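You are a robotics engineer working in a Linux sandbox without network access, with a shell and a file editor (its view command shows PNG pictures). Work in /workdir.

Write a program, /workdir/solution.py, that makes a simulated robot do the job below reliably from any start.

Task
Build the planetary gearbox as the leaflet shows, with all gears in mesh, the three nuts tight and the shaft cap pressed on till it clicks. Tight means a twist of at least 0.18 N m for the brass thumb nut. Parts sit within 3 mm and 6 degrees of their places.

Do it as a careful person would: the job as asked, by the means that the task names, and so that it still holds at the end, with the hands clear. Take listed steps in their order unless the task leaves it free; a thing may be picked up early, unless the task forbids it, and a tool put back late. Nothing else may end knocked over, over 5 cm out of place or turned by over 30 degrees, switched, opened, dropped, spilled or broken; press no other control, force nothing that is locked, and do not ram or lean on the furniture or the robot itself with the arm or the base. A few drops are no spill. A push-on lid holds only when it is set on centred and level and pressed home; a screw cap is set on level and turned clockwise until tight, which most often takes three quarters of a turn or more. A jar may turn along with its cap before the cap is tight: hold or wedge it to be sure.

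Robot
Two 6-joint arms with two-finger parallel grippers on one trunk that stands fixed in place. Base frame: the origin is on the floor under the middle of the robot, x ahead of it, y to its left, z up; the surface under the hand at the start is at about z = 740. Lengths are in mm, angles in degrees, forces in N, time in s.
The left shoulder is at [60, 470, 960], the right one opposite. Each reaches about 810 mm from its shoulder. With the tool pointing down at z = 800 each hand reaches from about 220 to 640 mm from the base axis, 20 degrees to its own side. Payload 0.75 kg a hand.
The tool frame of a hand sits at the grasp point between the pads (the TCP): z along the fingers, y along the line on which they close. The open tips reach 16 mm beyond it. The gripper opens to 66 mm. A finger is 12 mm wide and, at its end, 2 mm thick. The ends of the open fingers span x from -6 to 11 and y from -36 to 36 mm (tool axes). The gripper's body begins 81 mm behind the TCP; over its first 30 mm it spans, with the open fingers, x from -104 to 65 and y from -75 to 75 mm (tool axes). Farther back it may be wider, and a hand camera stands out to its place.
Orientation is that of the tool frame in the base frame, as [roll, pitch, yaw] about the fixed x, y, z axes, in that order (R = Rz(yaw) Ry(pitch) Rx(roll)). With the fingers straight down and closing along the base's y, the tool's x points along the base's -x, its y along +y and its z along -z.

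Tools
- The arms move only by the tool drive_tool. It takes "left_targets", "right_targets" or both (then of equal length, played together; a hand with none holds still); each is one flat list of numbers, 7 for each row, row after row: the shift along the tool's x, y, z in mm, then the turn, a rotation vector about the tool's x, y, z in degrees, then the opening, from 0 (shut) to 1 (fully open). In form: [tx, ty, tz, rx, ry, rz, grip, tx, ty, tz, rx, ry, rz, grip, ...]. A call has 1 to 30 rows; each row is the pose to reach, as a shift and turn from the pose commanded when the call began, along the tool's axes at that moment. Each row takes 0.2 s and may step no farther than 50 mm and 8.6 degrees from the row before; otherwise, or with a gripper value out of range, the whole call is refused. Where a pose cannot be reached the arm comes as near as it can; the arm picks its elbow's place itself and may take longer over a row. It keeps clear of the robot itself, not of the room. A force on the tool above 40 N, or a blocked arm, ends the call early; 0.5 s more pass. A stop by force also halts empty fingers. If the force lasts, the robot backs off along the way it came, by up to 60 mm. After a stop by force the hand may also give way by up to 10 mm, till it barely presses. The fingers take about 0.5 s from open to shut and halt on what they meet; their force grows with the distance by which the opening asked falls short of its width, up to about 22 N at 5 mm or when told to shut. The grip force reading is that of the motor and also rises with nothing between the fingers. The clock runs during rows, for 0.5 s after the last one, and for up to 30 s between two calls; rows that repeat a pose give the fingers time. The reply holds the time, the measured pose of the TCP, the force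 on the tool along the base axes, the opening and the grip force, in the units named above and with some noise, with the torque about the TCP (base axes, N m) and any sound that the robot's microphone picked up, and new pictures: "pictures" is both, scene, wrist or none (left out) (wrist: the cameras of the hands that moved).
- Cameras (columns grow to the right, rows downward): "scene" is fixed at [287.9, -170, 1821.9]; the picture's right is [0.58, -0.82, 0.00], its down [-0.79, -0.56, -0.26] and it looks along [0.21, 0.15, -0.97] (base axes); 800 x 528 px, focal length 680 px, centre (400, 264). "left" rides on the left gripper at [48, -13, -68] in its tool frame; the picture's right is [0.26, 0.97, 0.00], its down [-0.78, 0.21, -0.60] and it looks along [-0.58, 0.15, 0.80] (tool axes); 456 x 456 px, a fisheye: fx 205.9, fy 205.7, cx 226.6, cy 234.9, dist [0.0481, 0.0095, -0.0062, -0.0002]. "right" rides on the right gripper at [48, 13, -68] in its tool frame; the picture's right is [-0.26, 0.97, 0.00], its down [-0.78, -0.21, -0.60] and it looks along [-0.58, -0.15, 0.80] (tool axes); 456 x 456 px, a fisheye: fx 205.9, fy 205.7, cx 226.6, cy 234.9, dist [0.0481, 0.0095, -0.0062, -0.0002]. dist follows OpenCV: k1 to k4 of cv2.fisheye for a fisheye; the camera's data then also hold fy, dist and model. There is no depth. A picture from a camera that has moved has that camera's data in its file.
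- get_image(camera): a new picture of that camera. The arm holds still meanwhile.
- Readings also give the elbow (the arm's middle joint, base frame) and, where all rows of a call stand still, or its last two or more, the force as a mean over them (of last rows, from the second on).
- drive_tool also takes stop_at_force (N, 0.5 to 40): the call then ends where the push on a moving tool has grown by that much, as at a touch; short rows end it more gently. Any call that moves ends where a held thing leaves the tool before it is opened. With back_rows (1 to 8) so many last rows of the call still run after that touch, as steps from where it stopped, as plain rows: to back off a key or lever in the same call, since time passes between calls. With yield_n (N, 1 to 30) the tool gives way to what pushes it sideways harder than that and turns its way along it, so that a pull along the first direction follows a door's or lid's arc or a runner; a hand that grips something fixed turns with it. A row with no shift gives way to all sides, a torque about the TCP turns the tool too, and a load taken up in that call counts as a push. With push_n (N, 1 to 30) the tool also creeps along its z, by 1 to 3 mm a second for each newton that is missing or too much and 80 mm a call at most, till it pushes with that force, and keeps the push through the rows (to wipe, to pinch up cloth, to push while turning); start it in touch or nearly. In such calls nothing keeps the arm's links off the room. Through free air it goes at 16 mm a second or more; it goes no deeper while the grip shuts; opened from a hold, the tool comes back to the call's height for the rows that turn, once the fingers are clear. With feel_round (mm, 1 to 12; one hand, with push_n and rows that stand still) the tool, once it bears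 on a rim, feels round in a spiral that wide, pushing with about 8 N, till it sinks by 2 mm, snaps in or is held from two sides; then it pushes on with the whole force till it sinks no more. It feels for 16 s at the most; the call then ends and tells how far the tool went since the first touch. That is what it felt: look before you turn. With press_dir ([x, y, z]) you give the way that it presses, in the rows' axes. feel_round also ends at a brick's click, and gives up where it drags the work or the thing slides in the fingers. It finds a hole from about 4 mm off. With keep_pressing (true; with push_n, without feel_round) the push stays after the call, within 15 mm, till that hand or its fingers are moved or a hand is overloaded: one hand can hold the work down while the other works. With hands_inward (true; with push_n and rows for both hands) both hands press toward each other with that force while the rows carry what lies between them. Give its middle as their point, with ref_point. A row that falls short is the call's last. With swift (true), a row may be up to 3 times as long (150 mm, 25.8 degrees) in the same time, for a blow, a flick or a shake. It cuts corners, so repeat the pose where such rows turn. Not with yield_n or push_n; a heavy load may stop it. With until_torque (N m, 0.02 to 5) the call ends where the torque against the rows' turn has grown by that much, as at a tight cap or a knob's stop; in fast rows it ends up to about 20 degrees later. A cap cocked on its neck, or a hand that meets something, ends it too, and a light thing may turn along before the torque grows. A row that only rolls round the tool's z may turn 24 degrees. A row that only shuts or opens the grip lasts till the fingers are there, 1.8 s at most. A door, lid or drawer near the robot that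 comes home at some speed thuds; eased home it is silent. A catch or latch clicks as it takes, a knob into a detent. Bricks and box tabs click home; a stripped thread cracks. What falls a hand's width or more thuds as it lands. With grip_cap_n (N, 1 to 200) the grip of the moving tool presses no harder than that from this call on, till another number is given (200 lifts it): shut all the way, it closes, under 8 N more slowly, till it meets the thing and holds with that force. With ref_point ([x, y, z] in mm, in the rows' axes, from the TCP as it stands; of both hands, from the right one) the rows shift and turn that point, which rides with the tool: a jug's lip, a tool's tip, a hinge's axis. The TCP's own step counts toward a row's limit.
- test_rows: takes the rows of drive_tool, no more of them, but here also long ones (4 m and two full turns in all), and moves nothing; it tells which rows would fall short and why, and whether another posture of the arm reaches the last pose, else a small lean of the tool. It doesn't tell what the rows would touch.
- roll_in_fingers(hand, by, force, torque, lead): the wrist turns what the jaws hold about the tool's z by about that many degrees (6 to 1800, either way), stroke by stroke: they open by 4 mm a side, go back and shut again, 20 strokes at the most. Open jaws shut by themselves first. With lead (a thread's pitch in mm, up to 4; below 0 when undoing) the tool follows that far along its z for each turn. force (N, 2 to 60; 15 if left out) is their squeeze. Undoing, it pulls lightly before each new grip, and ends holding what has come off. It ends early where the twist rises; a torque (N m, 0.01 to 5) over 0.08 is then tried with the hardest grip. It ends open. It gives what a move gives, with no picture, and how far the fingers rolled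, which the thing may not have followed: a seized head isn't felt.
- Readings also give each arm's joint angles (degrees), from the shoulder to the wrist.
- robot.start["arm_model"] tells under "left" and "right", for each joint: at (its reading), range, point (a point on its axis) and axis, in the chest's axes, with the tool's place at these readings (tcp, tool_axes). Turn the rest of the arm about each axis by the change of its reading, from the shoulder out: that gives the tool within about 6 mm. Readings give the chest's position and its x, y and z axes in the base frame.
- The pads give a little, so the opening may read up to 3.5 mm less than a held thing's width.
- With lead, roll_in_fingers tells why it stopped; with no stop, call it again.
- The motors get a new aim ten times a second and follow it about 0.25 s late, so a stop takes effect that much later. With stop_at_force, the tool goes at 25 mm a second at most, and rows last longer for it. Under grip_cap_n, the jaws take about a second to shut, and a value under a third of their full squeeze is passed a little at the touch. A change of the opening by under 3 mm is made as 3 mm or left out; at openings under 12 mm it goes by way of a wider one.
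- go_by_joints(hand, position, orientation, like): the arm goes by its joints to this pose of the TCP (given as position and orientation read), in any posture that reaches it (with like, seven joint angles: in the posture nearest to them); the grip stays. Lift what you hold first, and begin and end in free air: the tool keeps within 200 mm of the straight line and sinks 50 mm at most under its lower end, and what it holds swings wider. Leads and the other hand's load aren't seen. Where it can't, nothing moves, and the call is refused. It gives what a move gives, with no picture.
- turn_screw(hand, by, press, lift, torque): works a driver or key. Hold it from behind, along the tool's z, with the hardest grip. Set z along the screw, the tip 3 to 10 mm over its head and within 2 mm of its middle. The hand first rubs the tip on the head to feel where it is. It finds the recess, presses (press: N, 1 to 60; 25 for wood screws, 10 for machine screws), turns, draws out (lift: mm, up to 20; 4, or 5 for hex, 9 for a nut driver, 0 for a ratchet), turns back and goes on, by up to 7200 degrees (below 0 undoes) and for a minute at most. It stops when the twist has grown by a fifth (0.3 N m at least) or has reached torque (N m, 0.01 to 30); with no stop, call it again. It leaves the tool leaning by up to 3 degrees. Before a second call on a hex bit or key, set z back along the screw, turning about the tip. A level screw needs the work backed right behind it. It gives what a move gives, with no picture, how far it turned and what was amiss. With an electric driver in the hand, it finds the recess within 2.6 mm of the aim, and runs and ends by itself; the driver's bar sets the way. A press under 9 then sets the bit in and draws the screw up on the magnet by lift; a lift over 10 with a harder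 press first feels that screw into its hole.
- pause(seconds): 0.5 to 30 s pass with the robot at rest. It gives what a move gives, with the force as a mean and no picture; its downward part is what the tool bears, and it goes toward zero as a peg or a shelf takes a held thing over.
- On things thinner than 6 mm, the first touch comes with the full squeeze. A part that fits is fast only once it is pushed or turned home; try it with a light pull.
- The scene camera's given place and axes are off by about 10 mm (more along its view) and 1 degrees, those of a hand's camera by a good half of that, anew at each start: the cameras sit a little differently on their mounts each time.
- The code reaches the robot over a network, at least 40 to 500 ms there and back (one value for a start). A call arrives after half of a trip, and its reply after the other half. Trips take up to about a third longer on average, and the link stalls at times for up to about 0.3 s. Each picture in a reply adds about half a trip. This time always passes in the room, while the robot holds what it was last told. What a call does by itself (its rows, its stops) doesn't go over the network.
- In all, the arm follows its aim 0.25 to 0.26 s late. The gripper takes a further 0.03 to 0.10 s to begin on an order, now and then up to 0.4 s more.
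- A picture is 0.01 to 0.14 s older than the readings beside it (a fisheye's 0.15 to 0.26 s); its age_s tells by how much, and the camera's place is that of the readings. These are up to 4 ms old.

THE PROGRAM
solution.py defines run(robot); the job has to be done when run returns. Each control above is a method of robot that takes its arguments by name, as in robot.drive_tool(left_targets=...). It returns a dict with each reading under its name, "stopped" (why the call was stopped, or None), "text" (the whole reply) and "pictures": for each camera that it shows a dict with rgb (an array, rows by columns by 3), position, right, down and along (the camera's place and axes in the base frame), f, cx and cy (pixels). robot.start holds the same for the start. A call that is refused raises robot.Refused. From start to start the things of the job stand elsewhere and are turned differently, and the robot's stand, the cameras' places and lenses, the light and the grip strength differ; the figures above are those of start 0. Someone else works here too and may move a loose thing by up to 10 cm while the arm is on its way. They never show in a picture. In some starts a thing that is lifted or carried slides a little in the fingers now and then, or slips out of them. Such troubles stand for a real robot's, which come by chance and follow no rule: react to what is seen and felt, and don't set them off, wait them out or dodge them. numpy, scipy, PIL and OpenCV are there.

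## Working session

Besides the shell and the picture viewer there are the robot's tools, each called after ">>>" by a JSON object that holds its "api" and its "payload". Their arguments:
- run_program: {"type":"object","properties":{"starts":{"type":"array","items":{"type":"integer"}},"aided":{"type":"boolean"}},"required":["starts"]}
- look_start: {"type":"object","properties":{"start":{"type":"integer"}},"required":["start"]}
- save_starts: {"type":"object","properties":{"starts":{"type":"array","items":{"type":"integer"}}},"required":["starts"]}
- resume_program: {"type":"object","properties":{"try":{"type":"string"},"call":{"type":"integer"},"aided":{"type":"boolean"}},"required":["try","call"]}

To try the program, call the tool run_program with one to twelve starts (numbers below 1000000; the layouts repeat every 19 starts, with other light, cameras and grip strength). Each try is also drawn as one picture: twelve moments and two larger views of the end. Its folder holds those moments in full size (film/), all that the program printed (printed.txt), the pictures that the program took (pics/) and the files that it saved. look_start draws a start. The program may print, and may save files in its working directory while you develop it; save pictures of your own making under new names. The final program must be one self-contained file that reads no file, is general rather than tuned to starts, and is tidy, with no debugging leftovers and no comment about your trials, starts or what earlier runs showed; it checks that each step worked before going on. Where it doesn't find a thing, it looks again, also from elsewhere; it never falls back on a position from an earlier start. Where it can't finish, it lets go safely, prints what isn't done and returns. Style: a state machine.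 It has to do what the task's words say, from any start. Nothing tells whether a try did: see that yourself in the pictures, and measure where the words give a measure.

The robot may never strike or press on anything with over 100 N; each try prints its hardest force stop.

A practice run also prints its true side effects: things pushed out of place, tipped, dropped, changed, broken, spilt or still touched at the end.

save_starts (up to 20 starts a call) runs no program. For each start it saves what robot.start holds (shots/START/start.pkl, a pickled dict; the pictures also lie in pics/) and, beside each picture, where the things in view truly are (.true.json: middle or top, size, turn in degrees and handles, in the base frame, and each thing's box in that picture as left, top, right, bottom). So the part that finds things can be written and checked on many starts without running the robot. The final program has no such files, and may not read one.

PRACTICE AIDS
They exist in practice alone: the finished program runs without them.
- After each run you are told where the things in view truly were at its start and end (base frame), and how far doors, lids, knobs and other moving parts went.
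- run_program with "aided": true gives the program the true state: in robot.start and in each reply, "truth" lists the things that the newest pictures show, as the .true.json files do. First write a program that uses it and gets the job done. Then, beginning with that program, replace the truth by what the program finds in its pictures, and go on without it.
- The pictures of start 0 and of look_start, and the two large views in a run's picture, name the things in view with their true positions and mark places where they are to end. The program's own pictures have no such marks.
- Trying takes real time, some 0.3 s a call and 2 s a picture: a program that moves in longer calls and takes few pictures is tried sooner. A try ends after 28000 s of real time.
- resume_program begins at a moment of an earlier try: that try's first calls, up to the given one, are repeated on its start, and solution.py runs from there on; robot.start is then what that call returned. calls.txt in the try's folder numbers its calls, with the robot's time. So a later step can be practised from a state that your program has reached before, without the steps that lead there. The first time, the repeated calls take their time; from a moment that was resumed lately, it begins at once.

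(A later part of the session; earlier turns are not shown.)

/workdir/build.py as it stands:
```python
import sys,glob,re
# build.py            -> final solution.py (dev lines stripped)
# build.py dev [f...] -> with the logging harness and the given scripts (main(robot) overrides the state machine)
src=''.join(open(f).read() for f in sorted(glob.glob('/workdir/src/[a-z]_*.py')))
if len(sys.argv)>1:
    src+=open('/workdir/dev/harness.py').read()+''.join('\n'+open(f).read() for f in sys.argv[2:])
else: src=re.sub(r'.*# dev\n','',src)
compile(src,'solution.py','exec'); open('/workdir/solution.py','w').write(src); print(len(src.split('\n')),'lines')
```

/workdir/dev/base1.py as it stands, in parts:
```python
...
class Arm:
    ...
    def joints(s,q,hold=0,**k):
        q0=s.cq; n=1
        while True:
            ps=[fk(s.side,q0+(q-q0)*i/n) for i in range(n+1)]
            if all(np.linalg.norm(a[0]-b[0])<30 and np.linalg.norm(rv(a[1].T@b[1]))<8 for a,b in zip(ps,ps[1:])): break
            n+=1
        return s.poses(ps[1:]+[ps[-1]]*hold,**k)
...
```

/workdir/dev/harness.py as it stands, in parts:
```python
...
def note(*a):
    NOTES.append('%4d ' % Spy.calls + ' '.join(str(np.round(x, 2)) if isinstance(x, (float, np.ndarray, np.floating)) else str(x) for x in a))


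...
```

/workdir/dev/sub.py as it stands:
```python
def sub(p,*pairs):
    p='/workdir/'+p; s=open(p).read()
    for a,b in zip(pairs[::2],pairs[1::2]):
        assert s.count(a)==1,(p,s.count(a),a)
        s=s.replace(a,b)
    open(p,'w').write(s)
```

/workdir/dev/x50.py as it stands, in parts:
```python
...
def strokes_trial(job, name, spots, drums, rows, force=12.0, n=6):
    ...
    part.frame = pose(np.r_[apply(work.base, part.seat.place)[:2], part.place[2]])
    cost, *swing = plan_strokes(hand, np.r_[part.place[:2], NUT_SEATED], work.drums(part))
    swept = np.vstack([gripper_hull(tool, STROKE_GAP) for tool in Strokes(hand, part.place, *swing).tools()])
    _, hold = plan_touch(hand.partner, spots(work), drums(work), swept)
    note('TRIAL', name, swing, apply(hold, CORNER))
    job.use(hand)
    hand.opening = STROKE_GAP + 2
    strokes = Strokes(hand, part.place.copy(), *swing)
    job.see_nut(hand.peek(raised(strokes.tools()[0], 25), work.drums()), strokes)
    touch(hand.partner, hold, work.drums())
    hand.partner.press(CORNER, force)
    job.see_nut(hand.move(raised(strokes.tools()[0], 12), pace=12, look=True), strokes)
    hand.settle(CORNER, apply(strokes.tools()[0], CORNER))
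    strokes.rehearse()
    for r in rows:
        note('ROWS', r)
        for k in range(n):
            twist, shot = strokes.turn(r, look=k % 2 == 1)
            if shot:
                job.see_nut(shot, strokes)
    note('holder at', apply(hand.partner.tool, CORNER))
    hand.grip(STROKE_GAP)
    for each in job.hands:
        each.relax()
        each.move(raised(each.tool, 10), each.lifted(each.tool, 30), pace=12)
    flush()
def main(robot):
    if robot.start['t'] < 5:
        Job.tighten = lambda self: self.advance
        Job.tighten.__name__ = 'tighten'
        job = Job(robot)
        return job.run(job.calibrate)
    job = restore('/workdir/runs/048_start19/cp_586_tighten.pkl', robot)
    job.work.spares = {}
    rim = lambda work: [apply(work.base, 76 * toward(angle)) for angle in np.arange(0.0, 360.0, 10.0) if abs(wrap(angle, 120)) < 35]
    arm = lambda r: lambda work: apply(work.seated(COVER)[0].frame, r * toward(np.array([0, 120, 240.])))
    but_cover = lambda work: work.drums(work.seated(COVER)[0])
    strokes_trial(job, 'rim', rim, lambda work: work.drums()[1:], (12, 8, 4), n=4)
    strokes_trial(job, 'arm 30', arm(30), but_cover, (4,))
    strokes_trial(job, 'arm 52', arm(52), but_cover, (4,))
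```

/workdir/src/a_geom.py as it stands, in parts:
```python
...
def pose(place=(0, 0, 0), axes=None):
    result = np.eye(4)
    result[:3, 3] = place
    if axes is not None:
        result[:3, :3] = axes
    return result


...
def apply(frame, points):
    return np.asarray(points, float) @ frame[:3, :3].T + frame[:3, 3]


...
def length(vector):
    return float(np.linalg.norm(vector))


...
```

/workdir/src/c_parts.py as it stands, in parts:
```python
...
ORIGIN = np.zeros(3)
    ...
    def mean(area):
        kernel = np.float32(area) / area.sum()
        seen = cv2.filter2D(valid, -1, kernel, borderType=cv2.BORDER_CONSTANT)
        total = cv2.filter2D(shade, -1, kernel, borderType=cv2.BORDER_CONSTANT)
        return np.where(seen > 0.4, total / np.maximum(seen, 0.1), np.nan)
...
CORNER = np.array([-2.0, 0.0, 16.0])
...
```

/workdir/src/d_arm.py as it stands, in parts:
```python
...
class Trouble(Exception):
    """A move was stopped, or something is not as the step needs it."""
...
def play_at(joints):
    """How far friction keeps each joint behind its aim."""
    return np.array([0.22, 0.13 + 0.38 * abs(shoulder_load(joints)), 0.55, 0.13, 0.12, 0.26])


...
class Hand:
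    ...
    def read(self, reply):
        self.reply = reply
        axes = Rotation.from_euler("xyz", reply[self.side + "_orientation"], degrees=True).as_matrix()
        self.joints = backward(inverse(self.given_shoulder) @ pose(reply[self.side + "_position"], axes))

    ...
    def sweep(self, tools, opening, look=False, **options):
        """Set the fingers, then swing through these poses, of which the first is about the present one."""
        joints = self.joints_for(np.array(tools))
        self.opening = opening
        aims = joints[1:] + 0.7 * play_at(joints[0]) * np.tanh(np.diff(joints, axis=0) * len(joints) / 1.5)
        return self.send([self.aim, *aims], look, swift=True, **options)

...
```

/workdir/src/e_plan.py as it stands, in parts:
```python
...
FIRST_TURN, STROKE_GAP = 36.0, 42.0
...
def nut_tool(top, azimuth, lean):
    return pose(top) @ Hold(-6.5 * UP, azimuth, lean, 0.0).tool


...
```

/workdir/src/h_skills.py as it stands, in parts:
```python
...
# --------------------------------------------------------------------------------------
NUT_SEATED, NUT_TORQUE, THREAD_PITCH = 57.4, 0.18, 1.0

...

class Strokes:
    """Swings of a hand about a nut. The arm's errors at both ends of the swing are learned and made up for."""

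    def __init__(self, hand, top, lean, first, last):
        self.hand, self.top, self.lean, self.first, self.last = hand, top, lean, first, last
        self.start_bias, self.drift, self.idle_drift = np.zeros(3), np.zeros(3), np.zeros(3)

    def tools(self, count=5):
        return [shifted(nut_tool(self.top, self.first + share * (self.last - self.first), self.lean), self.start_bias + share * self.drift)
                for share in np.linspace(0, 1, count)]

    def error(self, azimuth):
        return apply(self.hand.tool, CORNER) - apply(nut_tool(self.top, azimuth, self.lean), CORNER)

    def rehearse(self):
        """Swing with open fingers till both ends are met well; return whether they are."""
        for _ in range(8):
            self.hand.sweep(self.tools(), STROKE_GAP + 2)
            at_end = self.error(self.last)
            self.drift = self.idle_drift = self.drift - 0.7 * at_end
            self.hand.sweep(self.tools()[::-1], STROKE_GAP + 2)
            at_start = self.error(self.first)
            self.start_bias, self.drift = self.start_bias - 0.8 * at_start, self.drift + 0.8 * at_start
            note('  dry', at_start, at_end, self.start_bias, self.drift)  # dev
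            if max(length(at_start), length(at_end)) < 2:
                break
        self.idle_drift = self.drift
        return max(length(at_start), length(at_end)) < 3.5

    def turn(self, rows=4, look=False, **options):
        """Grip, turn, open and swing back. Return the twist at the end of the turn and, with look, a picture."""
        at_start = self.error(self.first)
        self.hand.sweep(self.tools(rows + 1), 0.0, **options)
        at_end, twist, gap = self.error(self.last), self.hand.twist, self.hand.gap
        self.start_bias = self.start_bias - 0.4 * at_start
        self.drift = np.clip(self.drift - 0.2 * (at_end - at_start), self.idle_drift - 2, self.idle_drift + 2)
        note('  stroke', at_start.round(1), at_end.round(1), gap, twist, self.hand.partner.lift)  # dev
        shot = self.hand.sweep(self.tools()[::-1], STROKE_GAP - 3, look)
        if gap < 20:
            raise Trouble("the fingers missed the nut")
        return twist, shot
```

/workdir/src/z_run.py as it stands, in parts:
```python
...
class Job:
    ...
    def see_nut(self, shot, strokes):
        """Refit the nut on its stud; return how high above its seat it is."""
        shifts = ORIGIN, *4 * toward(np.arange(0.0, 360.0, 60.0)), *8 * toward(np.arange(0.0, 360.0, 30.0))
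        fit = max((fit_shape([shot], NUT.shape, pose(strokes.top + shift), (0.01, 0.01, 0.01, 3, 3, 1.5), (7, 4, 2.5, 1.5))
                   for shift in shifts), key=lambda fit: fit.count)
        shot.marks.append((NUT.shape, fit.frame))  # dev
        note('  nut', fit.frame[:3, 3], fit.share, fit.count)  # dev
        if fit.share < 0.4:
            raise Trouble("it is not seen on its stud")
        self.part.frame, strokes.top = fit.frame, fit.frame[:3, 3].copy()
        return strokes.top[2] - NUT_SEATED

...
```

>>> {"api": "resume_program", "payload": {"try": "048_start19", "call": 586}}

```text
start 19: the program ran to its end; ended at 1061 s after 40 calls; force stops 0; side effects: gearbox base is still touched; picture: runs/051_start19/film.png
truly, at the start (base frame, mm): steel dowel middle [430.0, 150.0, 763.0], turned -90.0 degrees; planet gear middle [440.0, 395.0, 759.0], turned -90.0 degrees; steel dowel middle [488.0, 150.0, 763.0], turned -90.0 degrees; planet gear middle [445.0, 207.0, 755.0], turned -16.0 degrees; steel dowel middle [546.0, 150.0, 763.0], turned -90.0 degrees; planet gear middle [376.0, 145.0, 753.0], turned 53.0 degrees; blue bearing middle [510.0, 400.0, 757.0], turned -90.0 degrees; blue bearing middle [510.0, 340.0, 757.0], turned -90.0 degrees; blue bearing middle [510.0, 280.0, 757.0], turned -90.0 degrees; blue bearing middle [510.0, 220.0, 757.0], turned -90.0 degrees; sun gear middle [640.0, 210.0, 780.0], turned -90.0 degrees; ring gear middle [645.0, 360.0, 760.0], turned 148.0 degrees; three-armed cover middle [601.0, -320.0, 761.0], turned -90.0 degrees; hand crank middle [686.0, -87.0, 765.0], turned 92.0 degrees; brass thumb nut middle [435.0, -140.0, 758.0], turned -90.0 degrees; brass thumb nut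 middle [435.0, -205.0, 758.0], turned -90.0 degrees
truly, at the end (base frame, mm): steel dowel middle [505.0, -19.0, 775.0], turned -80.0 degrees; planet gear middle [506.0, -19.0, 778.0], turned -38.0 degrees; planet gear middle [559.0, 13.0, 778.0], turned -82.0 degrees; steel dowel middle [559.0, 12.0, 775.0], turned -119.0 degrees; planet gear middle [505.0, 43.0, 778.0], turned 137.0 degrees; sun gear middle [523.0, 12.0, 792.0], turned -108.0 degrees; ring gear middle [524.0, 12.0, 778.0], turned 110.0 degrees; three-armed cover middle [505.0, 12.0, 797.0], turned -90.0 degrees; hand crank middle [686.0, -86.0, 765.0], turned 92.0 degrees; brass thumb nut middle [560.0, 77.0, 815.0], turned 163.0 degrees; brass thumb nut middle [435.0, -205.0, 758.0], turned -90.0 degrees; brass thumb nut middle [393.0, -274.0, 755.0], turned 119.0 degrees; gearbox base middle [523.0, 12.0, 779.0], turned -90.0 degrees; gearbox kit board middle [545.0, 10.0, 752.0], turned -90.0 degrees; gearbox leaflet middle [825.0, 10.0, 873.0], turned -90.0 degrees
[] 0 setbacks calls 626 real 169 cpu 4
```

```bash
cd /workdir; grep -e ' P ' -e dry runs/051_start19/notes.txt | cut -c1-220 | tr -s ' '
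```

```text
 603 dry [ 1.58 -0.8 -0.28] [3.06 0.18 3.72] [-1.27 0.64 0.23] [-0.87 -0.77 -2.83]
 605 dry [-0.98 -0.93 0.31] [-0.31 -0.37 1.87] [-0.49 1.38 -0.02] [-1.44 -1.25 -3.89]
 606 P set nut [-0.11 -0.18] hand [-0.45 0.48 0.49] rot [-0.11 0.04 0.14] F [ 4.7 -3.1 -2.4] slack [ 0.2 0.68 -0.6 -0.13 0.16 0.06] q [ -36.9 44.9 73.3 -13.3 28. -152.1]
 607 P fwd nut [ 0.06 -0.22] hand [1.21 1.51 3.26] rot [-0.28 -0.35 0.26] F [-7.2 4. 1.3] slack [-0.03 -0.88 0.37 0.06 -0.21 -0.28] q [ -34.1 46.2 70.3 -26.3 34.3 -129.5]
 608 P fwd nut [0.4 0.33] hand [1.28 1.38 3.04] rot [-0.34 -0.74 0.29] F [-6.8 3.9 1.6] slack [-0.04 -1.12 0.75 -0.14 -0.69 0.12] q [ -31.9 48.9 65.2 -32.4 42.8 -114.3]
 609 P fwd nut [0.09 0.28] hand [1.38 1.44 1.64] rot [-0.33 -0.52 0.48] F [-8.9 5.7 0.9] slack [ 0.03 -1.04 0.6 -0.07 -0.52 -0.17] q [ -30. 53.3 56.7 -34.2 53.6 -104.5]
 610 P fwd nut [0.28 0.3 ] hand [0.76 0.29 1.09] rot [-0.09 -0.67 0.34] F [-9.9 4.8 0.4] slack [-0.11 -1.09 0.46 0.2 -0.45 -0.36] q [-28.9 59.5 44.2 -33.6 65.9 -97.8]
 611 P open nut [0.45 0.24] hand [0.56 0.24 0.4 ] rot [-0.07 -0.52 0.11] F [-10.9 5.1 1.8] slack [-0.08 -0.78 -0.02 0.2 -0.04 -0.34] q [-28.9 59.8 43.7 -33.6 66.3 -97.7]
 612 P back nut [-0.38 -0.47] hand [ 0.83 1.04 -0.05] rot [ 0.2 -0.24 -0.08] F [ 7.3 -4.7 -3.8] slack [ 0.12 0.79 -0.77 0.46 0.15 -0.11] q [ -36.8 45.1 73.1 -12.8 28. -152. ]
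 613 P set nut [-0.56 -0.2 ] hand [-0.79 -0.22 0.14] rot [ 0.15 -0.16 0.05] F [ 5.2 -4.4 -0.1] slack [-0.1 0.67 -0.58 0.73 0.05 -0.67] q [ -37.1 44.9 73.3 -12.6 27.9 -152.6]
 614 P fwd nut [-1.35 0.63] hand [-1.31 1.08 0.33] rot [ 0.24 -0.29 0.06] F [-7.9 5.1 1.1] slack [-0.31 -0.82 0.67 0.73 -0.34 -0.68] q [ -34.4 46.3 70.6 -25.7 34.1 -129.9]
 615 P fwd nut [-0.86 0.75] hand [-1.13 1.06 0.13] rot [ 0.09 -0.13 -0.2 ] F [-8.9 6.3 1.5] slack [-0.13 -0.76 0.35 0.31 0.14 -0.17] q [ -32. 49.2 64.8 -32. 43.6 -114.6]
 616 P fwd nut [-0.65 1.09] hand [-0.57 0.85 -0.04] rot [-0.06 -0.26 0.19] F [-9.8 5.7 0.9] slack [-0.11 -0.91 0.54 0.18 -0.23 -0.3 ] q [ -30.2 53.4 56.6 -33.9 53.9 -104.6]
 617 P fwd nut [-0.12 0.68] hand [-0.57 0.94 -0.25] rot [ 0.07 -0.28 0.24] F [-14.1 8.1 3.4] slack [-0.09 -1.01 0.5 0.23 -0.14 -0.45] q [-28.9 59.6 44.3 -33.5 66.2 -97.9]
 618 P open nut [-0.7 0.8] hand [-0.14 0.64 -0.32] rot [-0.04 -0.35 0.2 ] F [-10.6 5.4 2.3] slack [-0.07 -0.9 0.34 0.13 -0.15 -0.35] q [-28.9 59.7 44.1 -33.6 66.2 -97.7]
 619 P back nut [-1.5 0.28] hand [ 0.94 1.16 -0.24] rot [-0.02 -0.08 0.34] F [ 6.9 -5.5 -2.9] slack [ 0.13 0.79 -0.71 0.45 0.02 -0.58] q [ -36.8 45.1 73.2 -12.8 27.9 -152.5]
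 620 P set nut [-1.55 0.25] hand [-0.95 -0.3 -0.34] rot [-0.06 -0.01 0.29] F [ 7.5 -6. -0.3] slack [-0.08 0.69 -0.49 0.46 -0.09 -0.75] q [ -37. 45. 73.4 -12.8 27.8 -152.7]
 621 P fwd nut [-2.56 1.13] hand [-1.81 0.44 -0.16] rot [ 0.24 -0.31 -0.33] F [-8.2 4.7 0. ] slack [-0.32 -0.72 0.57 0.44 -0.2 -0.12] q [ -34.4 46.4 70.5 -26. 34.3 -129.4]
 622 P fwd nut [-2.08 1.56] hand [-1.51 0.32 -0.05] rot [-0.04 -0.35 -0.25] F [-7.8 3.8 0.8] slack [-0.21 -0.83 0.63 0. -0.23 0.21] q [ -32. 49.2 65.1 -32.3 43.2 -114.2]
 623 P fwd nut [-1.63 1.56] hand [-1.73 0.38 -0.23] rot [-0.07 -0.1 -0.03] F [-11.5 5.4 0.3] slack [-0.16 -0.9 0.55 0.1 -0.02 -0.2 ] q [ -30.2 53.4 56.7 -34. 54.1 -104.5]
 624 P fwd nut [-1.33 1.32] hand [-1.77 0.31 -0.47] rot [ 0.08 -0.2 0.19] F [-14.7 7.2 3.1] slack [-0.19 -1.13 0.79 0.18 -0.23 -0.44] q [-29. 59.5 44.6 -33.6 66.1 -97.8]
 625 P open nut [-1.82 1.56] hand [ 0.54 0.06 -0.16] rot [ 0.11 -0.63 0.06] F [-9.1 4.4 1. ] slack [-0.16 -0.73 -0.1 0.43 -0.08 -0.42] q [-29. 59.9 43.7 -33.3 66.2 -97.8]
 626 P back nut [-2.43 0.71] hand [ 0.98 0.94 -0.19] rot [-0.01 -0.12 -0.14] F [ 7.4 -5.1 -2.1] slack [ 0.22 0.85 -0.82 -0.2 0.19 0.47] q [ -36.7 45.1 73. -13.5 28.1 -151.5]
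```

```bash
cd /workdir; python3 - <<'E'
exec(open('dev/sub.py').read())
s=open('src/h_skills.py').read()
a=s.index('class Strokes:')
s=s[:a]+'''class Strokes:
    """Swings of a hand about a nut. The arm's lag on the way there and on the way back is learned and made up for."""

    def __init__(self, hand, top, lean, first, last):
        self.hand, self.lean, self.first, self.last = hand, lean, first, last
        self.top = self.seen = top
        self.lead_there, self.lead_back = np.zeros(3), np.zeros(3)

    @property
    def start(self):
        return nut_tool(self.seen, self.first, self.lean)

    def tools(self, lead=ORIGIN, count=5):
        return [nut_tool(self.top + lead, azimuth, self.lean) for azimuth in np.linspace(self.first, self.last, count)]

    def error(self, azimuth):
        return apply(self.hand.tool, CORNER) - apply(nut_tool(self.top, azimuth, self.lean), CORNER)

    def swing_back(self, opening, gain, look=False):
        """Open and swing to the start, about the place where the nut was last seen."""
        self.top = self.seen
        shot = self.hand.sweep(self.tools(self.lead_back)[::-1], opening, look)
        self.lead_back = self.lead_back - gain * self.error(self.first)
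        return shot

    def rehearse(self):
        """Swing with open fingers till both ends are met well; return whether they are."""
        self.top = self.seen
        for count in range(7):
            self.hand.sweep(self.tools(self.lead_there), STROKE_GAP + 2)
            at_end = self.error(self.last)
            self.lead_there = self.lead_there - 0.6 * at_end
            self.swing_back(STROKE_GAP + 2, 0.7)
            miss = max(length(self.error(self.first)), length(at_end))
            note('  dry', self.error(self.first), at_end, self.lead_back, self.lead_there)  # dev
            if count and miss < 1.6:
                break
        return miss < 3.5

    def turn(self, rows=4, look=False, **options):
        """Grip, turn, open and swing back. Return the twist at the end of the turn and, with look, a picture."""
        at_start = self.error(self.first)  # dev
        self.hand.sweep(self.tools(self.lead_there, rows + 1), 0.0, **options)
        twist, gap = self.hand.twist, self.hand.gap
        note('  stroke', at_start.round(1), self.error(self.last).round(1), gap, twist, self.hand.partner.lift, self.lead_there.round(1))  # dev
        shot = self.swing_back(STROKE_GAP - 3, 0.4, look)
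        if gap < 20:
            raise Trouble("the fingers missed the nut")
        return twist, shot
'''
open('src/h_skills.py','w').write(s)
sub('src/d_arm.py','''joints[1:] + 0.7 * play_at(joints[0]) * np.tanh(np.diff(joints, axis=0) * len(joints) / 1.5)''','''joints[1:] + 1.1 * play_at(joints.mean(0)) * np.tanh(np.diff(joints, axis=0) * len(joints))''')
s=open('src/z_run.py').read().replace('strokes.tools()[0]','strokes.start').replace('pose(strokes.top + shift)','pose(strokes.seen + shift)').replace('self.part.frame, strokes.top = fit.frame','self.part.frame, strokes.seen = fit.frame').replace('strokes.top[2]','strokes.seen[2]')
open('src/z_run.py','w').write(s)
s=open('dev/x50.py').read().replace('strokes.tools()[0]','strokes.start').replace("(12, 8, 4), n=4)","(4,), n=12)").replace("    strokes_trial(job, 'arm 52', arm(52), but_cover, (4,))\n","").replace("look=k % 2 == 1","look=k % 3 == 2")
open('dev/x50.py','w').write(s)
E
python3 build.py dev dev/x50.py
```

```text
2382 lines
```

>>> {"api": "resume_program", "payload": {"try": "048_start19", "call": 586}}

```text
start 19: the program ran to its end; ended at 1134 s after 85 calls; force stops 0; side effects: none; picture: runs/052_start19/film.png
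truly, at the start (base frame, mm): steel dowel middle [430.0, 150.0, 763.0], turned -90.0 degrees; planet gear middle [440.0, 395.0, 759.0], turned -90.0 degrees; steel dowel middle [488.0, 150.0, 763.0], turned -90.0 degrees; planet gear middle [445.0, 207.0, 755.0], turned -16.0 degrees; steel dowel middle [546.0, 150.0, 763.0], turned -90.0 degrees; planet gear middle [376.0, 145.0, 753.0], turned 53.0 degrees; blue bearing middle [510.0, 400.0, 757.0], turned -90.0 degrees; blue bearing middle [510.0, 340.0, 757.0], turned -90.0 degrees; blue bearing middle [510.0, 280.0, 757.0], turned -90.0 degrees; blue bearing middle [510.0, 220.0, 757.0], turned -90.0 degrees; sun gear middle [640.0, 210.0, 780.0], turned -90.0 degrees; ring gear middle [645.0, 360.0, 760.0], turned 148.0 degrees; three-armed cover middle [601.0, -320.0, 761.0], turned -90.0 degrees; hand crank middle [686.0, -87.0, 765.0], turned 92.0 degrees; brass thumb nut middle [435.0, -140.0, 758.0], turned -90.0 degrees; brass thumb nut middle [435.0, -205.0, 758.0], turned -90.0 degrees
truly, at the end (base frame, mm): planet gear middle [501.0, -17.0, 778.0], turned -33.0 degrees; steel dowel middle [495.0, 45.0, 775.0], turned -141.0 degrees; planet gear middle [551.0, 20.0, 778.0], turned -77.0 degrees; steel dowel middle [551.0, 20.0, 775.0], turned -113.0 degrees; planet gear middle [495.0, 45.0, 778.0], turned 143.0 degrees; sun gear middle [515.0, 16.0, 792.0], turned -102.0 degrees; ring gear middle [517.0, 16.0, 778.0], turned 116.0 degrees; three-armed cover middle [497.0, 14.0, 797.0], turned -84.0 degrees; hand crank middle [686.0, -87.0, 765.0], turned 92.0 degrees; brass thumb nut middle [547.0, 84.0, 813.0], turned 157.0 degrees; brass thumb nut middle [435.0, -205.0, 758.0], turned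 -90.0 degrees; brass thumb nut middle [393.0, -274.0, 755.0], turned 119.0 degrees; shaft cap middle [441.0, -441.0, 751.0], turned 39.0 degrees; gearbox base middle [516.0, 16.0, 779.0], turned -84.0 degrees; gearbox kit board middle [545.0, 10.0, 752.0], turned -90.0 degrees; gearbox leaflet middle [825.0, 10.0, 873.0], turned -90.0 degrees
[] 0 setbacks calls 671 real 314 cpu 6
```

```bash
cd /workdir; grep -e TRIAL -e ' nut ' -e stroke -e dry runs/052_start19/notes.txt | cut -c1-120 | tr -s ' '
```

```text
 587 TRIAL rim [37, np.float64(-47.535666391555594), np.float64(-93.5356663915556)] [-49.1 -56.2 0.04]
 588 nut [37.53 66.8 64.38] 0.98 92
 597 nut [37.57 66.77 64.12] 0.87 82
 603 dry [-0.79 -2.81 1.48] [ 1.8 -0.59 0.46] [ 0.56 1.97 -1.04] [-1.08 0.36 -0.28]
 605 dry [-1.21 -0.88 0.51] [0.4 0.19 1.22] [ 1.4 2.58 -1.39] [-1.32 0.24 -1.01]
 606 stroke [-1.2 -0.9 0.5] [-0.8 1.2 -0.2] 24.4 0.07 17.5 [-1.3 0.2 -1. ]
 608 stroke [ 0.2 -0.1 -0.4] [-1.8 -0.3 -0. ] 24.5 0.04 18.1 [-1.3 0.2 -1. ]
 610 stroke [-0.4 -0.2 -0.6] [-3.6 -0.4 -1. ] 24.4 0.07 17.3 [-1.3 0.2 -1. ]
 611 nut [33.5 68.42 63.13] 0.76 71
 612 stroke [ 0.1 0.2 -0.2] [-4.7 -1.8 -0.5] 24.2 0.07 14.5 [-1.3 0.2 -1. ]
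 614 stroke [-0.1 -0.8 -0.5] [-1.8 0.3 -0.8] 24.5 0.08 19.0 [-1.3 0.2 -1. ]
 616 stroke [-0.4 0.2 -0.1] [-2.5 -0.1 -0.5] 24.5 0.01 15.5 [-1.3 0.2 -1. ]
 617 nut [30.08 70.72 63.09] 0.81 76
 618 stroke [ 1.2 1.4 -0.5] [-3.9 -1.1 -0.5] 24.2 0.09 18.5 [-1.3 0.2 -1. ]
 620 stroke [0.2 0.5 0.8] [-1.2 0.5 0.2] 24.5 0.06 19.8 [-1.3 0.2 -1. ]
 622 stroke [-0.4 -1.1 1.1] [-1.9 -0. 0.6] 24.4 0.07 20.0 [-1.3 0.2 -1. ]
 623 nut [27.31 72.25 63.04] 0.78 73
 624 stroke [1. 1.5 0.4] [-3.1 -0.7 0.2] 24.4 0.05 19.1 [-1.3 0.2 -1. ]
 626 stroke [-1.1 -1.6 -0.2] [-1.5 0.5 -0.9] 24.5 0.1 20.4 [-1.3 0.2 -1. ]
 628 stroke [0.6 0.5 0. ] [-2.8 -0.7 0.2] 24.4 0.04 19.5 [-1.3 0.2 -1. ]
 629 nut [23.76 73.74 61.89] 0.81 76
 636 TRIAL arm 30 [37, np.float64(-53.7796058089941), np.float64(-99.77960580899409)] [ 10.28 -18.48 43.51]
 637 nut [24.15 73.97 62.81] 0.9 85
 646 nut [24.03 74.24 62.5 ] 0.95 89
 652 dry [-2.37 -2.38 1.99] [ 0.89 -0.19 1.52] [ 1.66 1.67 -1.39] [-0.53 0.12 -0.91]
 654 dry [-0.1 -0.46 -0.04] [ 0.17 0.14 -0.02] [ 1.73 1.99 -1.36] [-0.63 0.03 -0.9 ]
 655 stroke [-0.1 -0.5 -0. ] [ 0.1 0.4 -0.2] 24.6 0.09 16.6 [-0.6 0. -0.9]
 657 stroke [ 0.3 -1. 0.5] [-0.6 -0.3 -0.1] 24.5 0.04 17.1 [-0.6 0. -0.9]
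 659 stroke [-0.3 0. 0.1] [-1. 0.3 -0.3] 24.5 0.08 16.4 [-0.6 0. -0.9]
 660 nut [22.17 74.61 62.33] 0.85 80
 661 stroke [ 0.1 1.5 -0.4] [-0.9 0.1 -0.5] 24.4 0.05 17.4 [-0.6 0. -0.9]
 663 stroke [ 0.1 -0.1 -0.1] [ 0.7 0.5 -0.2] 24.4 0.08 17.5 [-0.6 0. -0.9]
 665 stroke [-0.2 -0.1 -0.2] [-0.1 0.9 -1. ] 24.4 0.02 17.2 [-0.6 0. -0.9]
 666 nut [21.11 75.02 61.58] 0.85 80
```

```bash
cd /workdir; python3 - <<'E'
exec(open('dev/sub.py').read())
s=open('src/h_skills.py').read()
a=s.index('class Strokes:')
s=s[:a]+'''class Strokes:
    """Swings of a hand about a nut. The arm's errors at both ends of the swing are learned and made up for.

    The fingers shut only after a short run-up, since the joints jerk as their friction changes sides.
    """

    def __init__(self, hand, top, lean, first, last):
        self.hand, self.lean, self.first, self.last = hand, lean, first - RUN_UP, last
        self.top = self.seen = top
        self.lead_first, self.lead_last = np.zeros(3), np.zeros(3)

    @property
    def start(self):
        return nut_tool(self.seen, self.first, self.lean)

    def tools(self, count=5):
        return [nut_tool(self.top + lead, azimuth, self.lean) for lead, azimuth in
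                zip(np.linspace(self.lead_first, self.lead_last, count), np.linspace(self.first, self.last, count))]

    def error(self, azimuth):
        return apply(self.hand.tool, CORNER) - apply(nut_tool(self.top, azimuth, self.lean), CORNER)

    def swing_back(self, opening, gain, look=False):
        """Open and swing to the start, about the place where the nut was last seen."""
        self.top = self.seen
        tools = self.tools()
        behind = nut_tool(self.top + self.lead_first, self.first + RUN_UP, self.lean)
        shot = self.hand.sweep([*tools[:0:-1], behind, tools[0]], opening, look)
        self.lead_first = self.lead_first - gain * self.error(self.first)
        return shot

    def rehearse(self):
        """Swing with open fingers till both ends are met well; return whether they are."""
        self.top = self.seen
        for count in range(7):
            self.hand.sweep(self.tools(), STROKE_GAP + 2)
            at_end = self.error(self.last)
            self.lead_last = self.lead_last - 0.7 * at_end
            self.swing_back(STROKE_GAP + 2, 0.7)
            miss = max(length(self.error(self.first)), length(at_end))
            note('  dry', self.error(self.first), at_end, self.lead_first, self.lead_last)  # dev
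            if count and miss < 1.6:
                break
        return miss < 3.5

    def turn(self, rows=4, look=False, **options):
        """Grip, turn, open and swing back. Return the twist at the end of the turn and, with look, a picture."""
        at_start = self.error(self.first)  # dev
        self.hand.sweep(self.tools(rows + 1), 0.0, **options)
        twist, gap = self.hand.twist, self.hand.gap
        note('  stroke', at_start.round(1), self.error(self.last).round(1), gap, twist, self.hand.partner.lift, self.lead_first.round(1), self.lead_last.round(1))  # dev
        shot = self.swing_back(STROKE_GAP - 3, 0.3, look)
        if gap < 20:
            raise Trouble("the fingers missed the nut")
        return twist, shot
'''
s=s.replace("THREAD_PITCH = 57.4, 0.18, 1.0","THREAD_PITCH, RUN_UP = 57.4, 0.18, 1.0, 4.0")
open('src/h_skills.py','w').write(s)
sub('src/d_arm.py','''        aims = joints[1:] + 1.1 * play_at(joints.mean(0)) * np.tanh(np.diff(joints, axis=0) * len(joints))
''','''        steps = np.diff(joints, axis=0)
        aims = joints[1:] + 1.1 * play_at(joints.mean(0)) * np.tanh(50 * steps / abs(steps).max(1, keepdims=True))
''')
s=open('dev/x50.py').read().replace("n=12)","n=9)")
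open('dev/x50.py','w').write(s)
E
python3 build.py dev dev/x50.py
```

```text
2389 lines
```

>>> {"api": "resume_program", "payload": {"try": "048_start19", "call": 586}}

```text
start 19: the program ran to its end; ended at 1127 s after 79 calls; force stops 0; side effects: none; picture: runs/053_start19/film.png
truly, at the start (base frame, mm): steel dowel middle [430.0, 150.0, 763.0], turned -90.0 degrees; planet gear middle [440.0, 395.0, 759.0], turned -90.0 degrees; steel dowel middle [488.0, 150.0, 763.0], turned -90.0 degrees; planet gear middle [445.0, 207.0, 755.0], turned -16.0 degrees; steel dowel middle [546.0, 150.0, 763.0], turned -90.0 degrees; planet gear middle [376.0, 145.0, 753.0], turned 53.0 degrees; blue bearing middle [510.0, 400.0, 757.0], turned -90.0 degrees; blue bearing middle [510.0, 340.0, 757.0], turned -90.0 degrees; blue bearing middle [510.0, 280.0, 757.0], turned -90.0 degrees; blue bearing middle [510.0, 220.0, 757.0], turned -90.0 degrees; sun gear middle [640.0, 210.0, 780.0], turned -90.0 degrees; ring gear middle [645.0, 360.0, 760.0], turned 148.0 degrees; three-armed cover middle [601.0, -320.0, 761.0], turned -90.0 degrees; hand crank middle [686.0, -87.0, 765.0], turned 92.0 degrees; brass thumb nut middle [435.0, -140.0, 758.0], turned -90.0 degrees; brass thumb nut middle [435.0, -205.0, 758.0], turned -90.0 degrees
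truly, at the end (base frame, mm): planet gear middle [506.0, -20.0, 778.0], turned -39.0 degrees; steel dowel middle [506.0, 42.0, 775.0], turned -148.0 degrees; planet gear middle [559.0, 11.0, 778.0], turned -83.0 degrees; steel dowel middle [560.0, 11.0, 775.0], turned -120.0 degrees; planet gear middle [506.0, 42.0, 778.0], turned 136.0 degrees; sun gear middle [523.0, 11.0, 792.0], turned -109.0 degrees; ring gear middle [525.0, 11.0, 778.0], turned 109.0 degrees; three-armed cover middle [505.0, 11.0, 797.0], turned -91.0 degrees; hand crank middle [686.0, -87.0, 765.0], turned 92.0 degrees; brass thumb nut middle [562.0, 75.0, 813.0], turned -13.0 degrees; brass thumb nut middle [435.0, -205.0, 758.0], turned -90.0 degrees; brass thumb nut middle [393.0, -274.0, 755.0], turned 119.0 degrees; shaft cap middle [441.0, -441.0, 751.0], turned 38.0 degrees; gearbox base middle [524.0, 11.0, 779.0], turned -91.0 degrees; gearbox kit board middle [545.0, 10.0, 752.0], turned -90.0 degrees; gearbox leaflet middle [825.0, 10.0, 873.0], turned -90.0 degrees
[] 0 setbacks calls 665 real 257 cpu 7
```

```bash
cd /workdir; grep -e TRIAL -e ' nut ' -e stroke -e dry runs/053_start19/notes.txt | cut -c1-120 | tr -s ' '
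```

```text
 587 TRIAL rim [37, np.float64(-47.53351825297163), np.float64(-93.53351825297163)] [-49.16 -56.12 0.06]
 588 nut [37.62 66.86 64.65] 0.96 90
 598 nut [37.07 67.01 63.94] 0.95 89
 603 dry [ 0.73 -1.44 -0.8 ] [2.05 0.33 0.46] [-0.51 1.01 0.56] [-1.44 -0.23 -0.32]
 605 dry [ 0.14 -0.52 0.1 ] [-0.28 0.62 0.32] [-0.61 1.37 0.49] [-1.24 -0.66 -0.55]
 606 stroke [ 0.1 -0.5 0.1] [ 0.8 -0.1 -0. ] 24.5 0.1 17.8 [-0.6 1.4 0.5] [-1.2 -0.7 -0.5]
 608 stroke [ 0.1 0.7 -0.3] [ 0.9 0.6 -0.4] 24.6 0.06 18.0 [-0.7 1.2 0.6] [-1.2 -0.7 -0.5]
 610 stroke [ 0.8 -0.4 1.1] [ 0.8 -0.2 0.5] 24.7 0.06 17.6 [-0.9 1.3 0.2] [-1.2 -0.7 -0.5]
 611 nut [36.85 66.36 63.5 ] 0.83 78
 612 stroke [-0.4 0.2 -0.6] [ 0.9 0.5 -0.5] 24.8 0.14 17.7 [-0.8 1.2 0.4] [-1.2 -0.7 -0.5]
 614 stroke [ 0.3 -0.3 -0.2] [ 0.6 0.2 -0.2] 24.8 0.14 18.2 [-0.9 1.3 0.5] [-1.2 -0.7 -0.5]
 616 stroke [ 0.1 -1.2 -0.2] [ 0.8 -0.2 -0.4] 24.7 0.06 19.2 [-0.9 1.7 0.5] [-1.2 -0.7 -0.5]
 617 nut [36.59 66.2 62.94] 0.88 83
 618 stroke [-0.1 0.5 -0.4] [ 0.9 0.3 -0.5] 24.6 0.11 18.1 [-0.9 1.5 0.7] [-1.2 -0.7 -0.5]
 620 stroke [0.5 0.5 0.6] [0.8 0.4 0.6] 24.4 0.05 18.0 [-1. 1.4 0.5] [-1.2 -0.7 -0.5]
 622 stroke [-0.3 -0.5 0.5] [0.7 0.4 0.4] 24.4 0.01 15.8 [-0.9 1.5 0.3] [-1.2 -0.7 -0.5]
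 623 nut [36.53 65.77 62.59] 0.86 81
 630 TRIAL arm 30 [37, np.float64(-47.68393218856552), np.float64(-93.68393218856552)] [ 14.2 -25.2 43.56]
 631 nut [36.74 66.07 63.4 ] 0.95 89
 641 nut [36.52 66.07 63.21] 0.88 83
 646 dry [-0.64 -1.16 -1.8 ] [ 1.37 0.56 -0.78] [0.45 0.81 1.26] [-0.96 -0.39 0.55]
 648 dry [ 0.99 -0.92 0.34] [-0.09 0.3 0.79] [-0.24 1.45 1.02] [-0.89 -0.6 -0.01]
 649 stroke [ 1. -0.9 0.3] [ 0.7 -0.5 0.1] 24.4 0.08 19.2 [-0.2 1.5 1. ] [-0.9 -0.6 -0. ]
 651 stroke [-1.8 1.3 -1.5] [ 0.9 2.9 -1.4] 24.4 0.07 20.0 [0.3 1.1 1.5] [-0.9 -0.6 -0. ]
 653 stroke [ 0.1 -0.4 0.8] [ 0.9 0.9 -0.1] 24.2 0.08 18.6 [0.3 1.2 1.2] [-0.9 -0.6 -0. ]
 654 nut [36.51 65.96 62.54] 0.87 82
 655 stroke [ 0.1 0.1 -0.1] [ 0.8 0.8 -0.6] 24.5 0.1 19.7 [0.3 1.2 1.2] [-0.9 -0.6 -0. ]
 657 stroke [ 0.9 -1. 0.5] [ 0.8 -0.6 0.5] 24.5 0.06 20.1 [-0. 1.5 1.1] [-0.9 -0.6 -0. ]
 659 stroke [-0.2 0.4 -0.3] [ 0.9 1.8 -1.2] 24.6 0.09 19.6 [0. 1.3 1.2] [-0.9 -0.6 -0. ]
 660 nut [36.28 66.08 62. ] 0.84 79
```

```bash
cd /workdir && wc -l src/*.py && ls runs | tail -30
```

```text
   158 src/a_geom.py
   346 src/b_vision.py
   254 src/c_parts.py
   336 src/d_arm.py
   160 src/e_plan.py
   138 src/f_survey.py
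   192 src/g_work.py
   112 src/h_skills.py
   505 src/z_run.py
  2201 total
046_start27
046_start30
046_start35
046_start5
046_start6
047_start19
047_start5
047_start6
048_start1
048_start14
048_start17
048_start19
048_start5
048_start6
049_start19
050_start0
050_start1
050_start11
050_start14
050_start15
050_start16
050_start2
050_start3
050_start4
050_start5
050_start7
050_start8
051_start19
052_start19
053_start19
```

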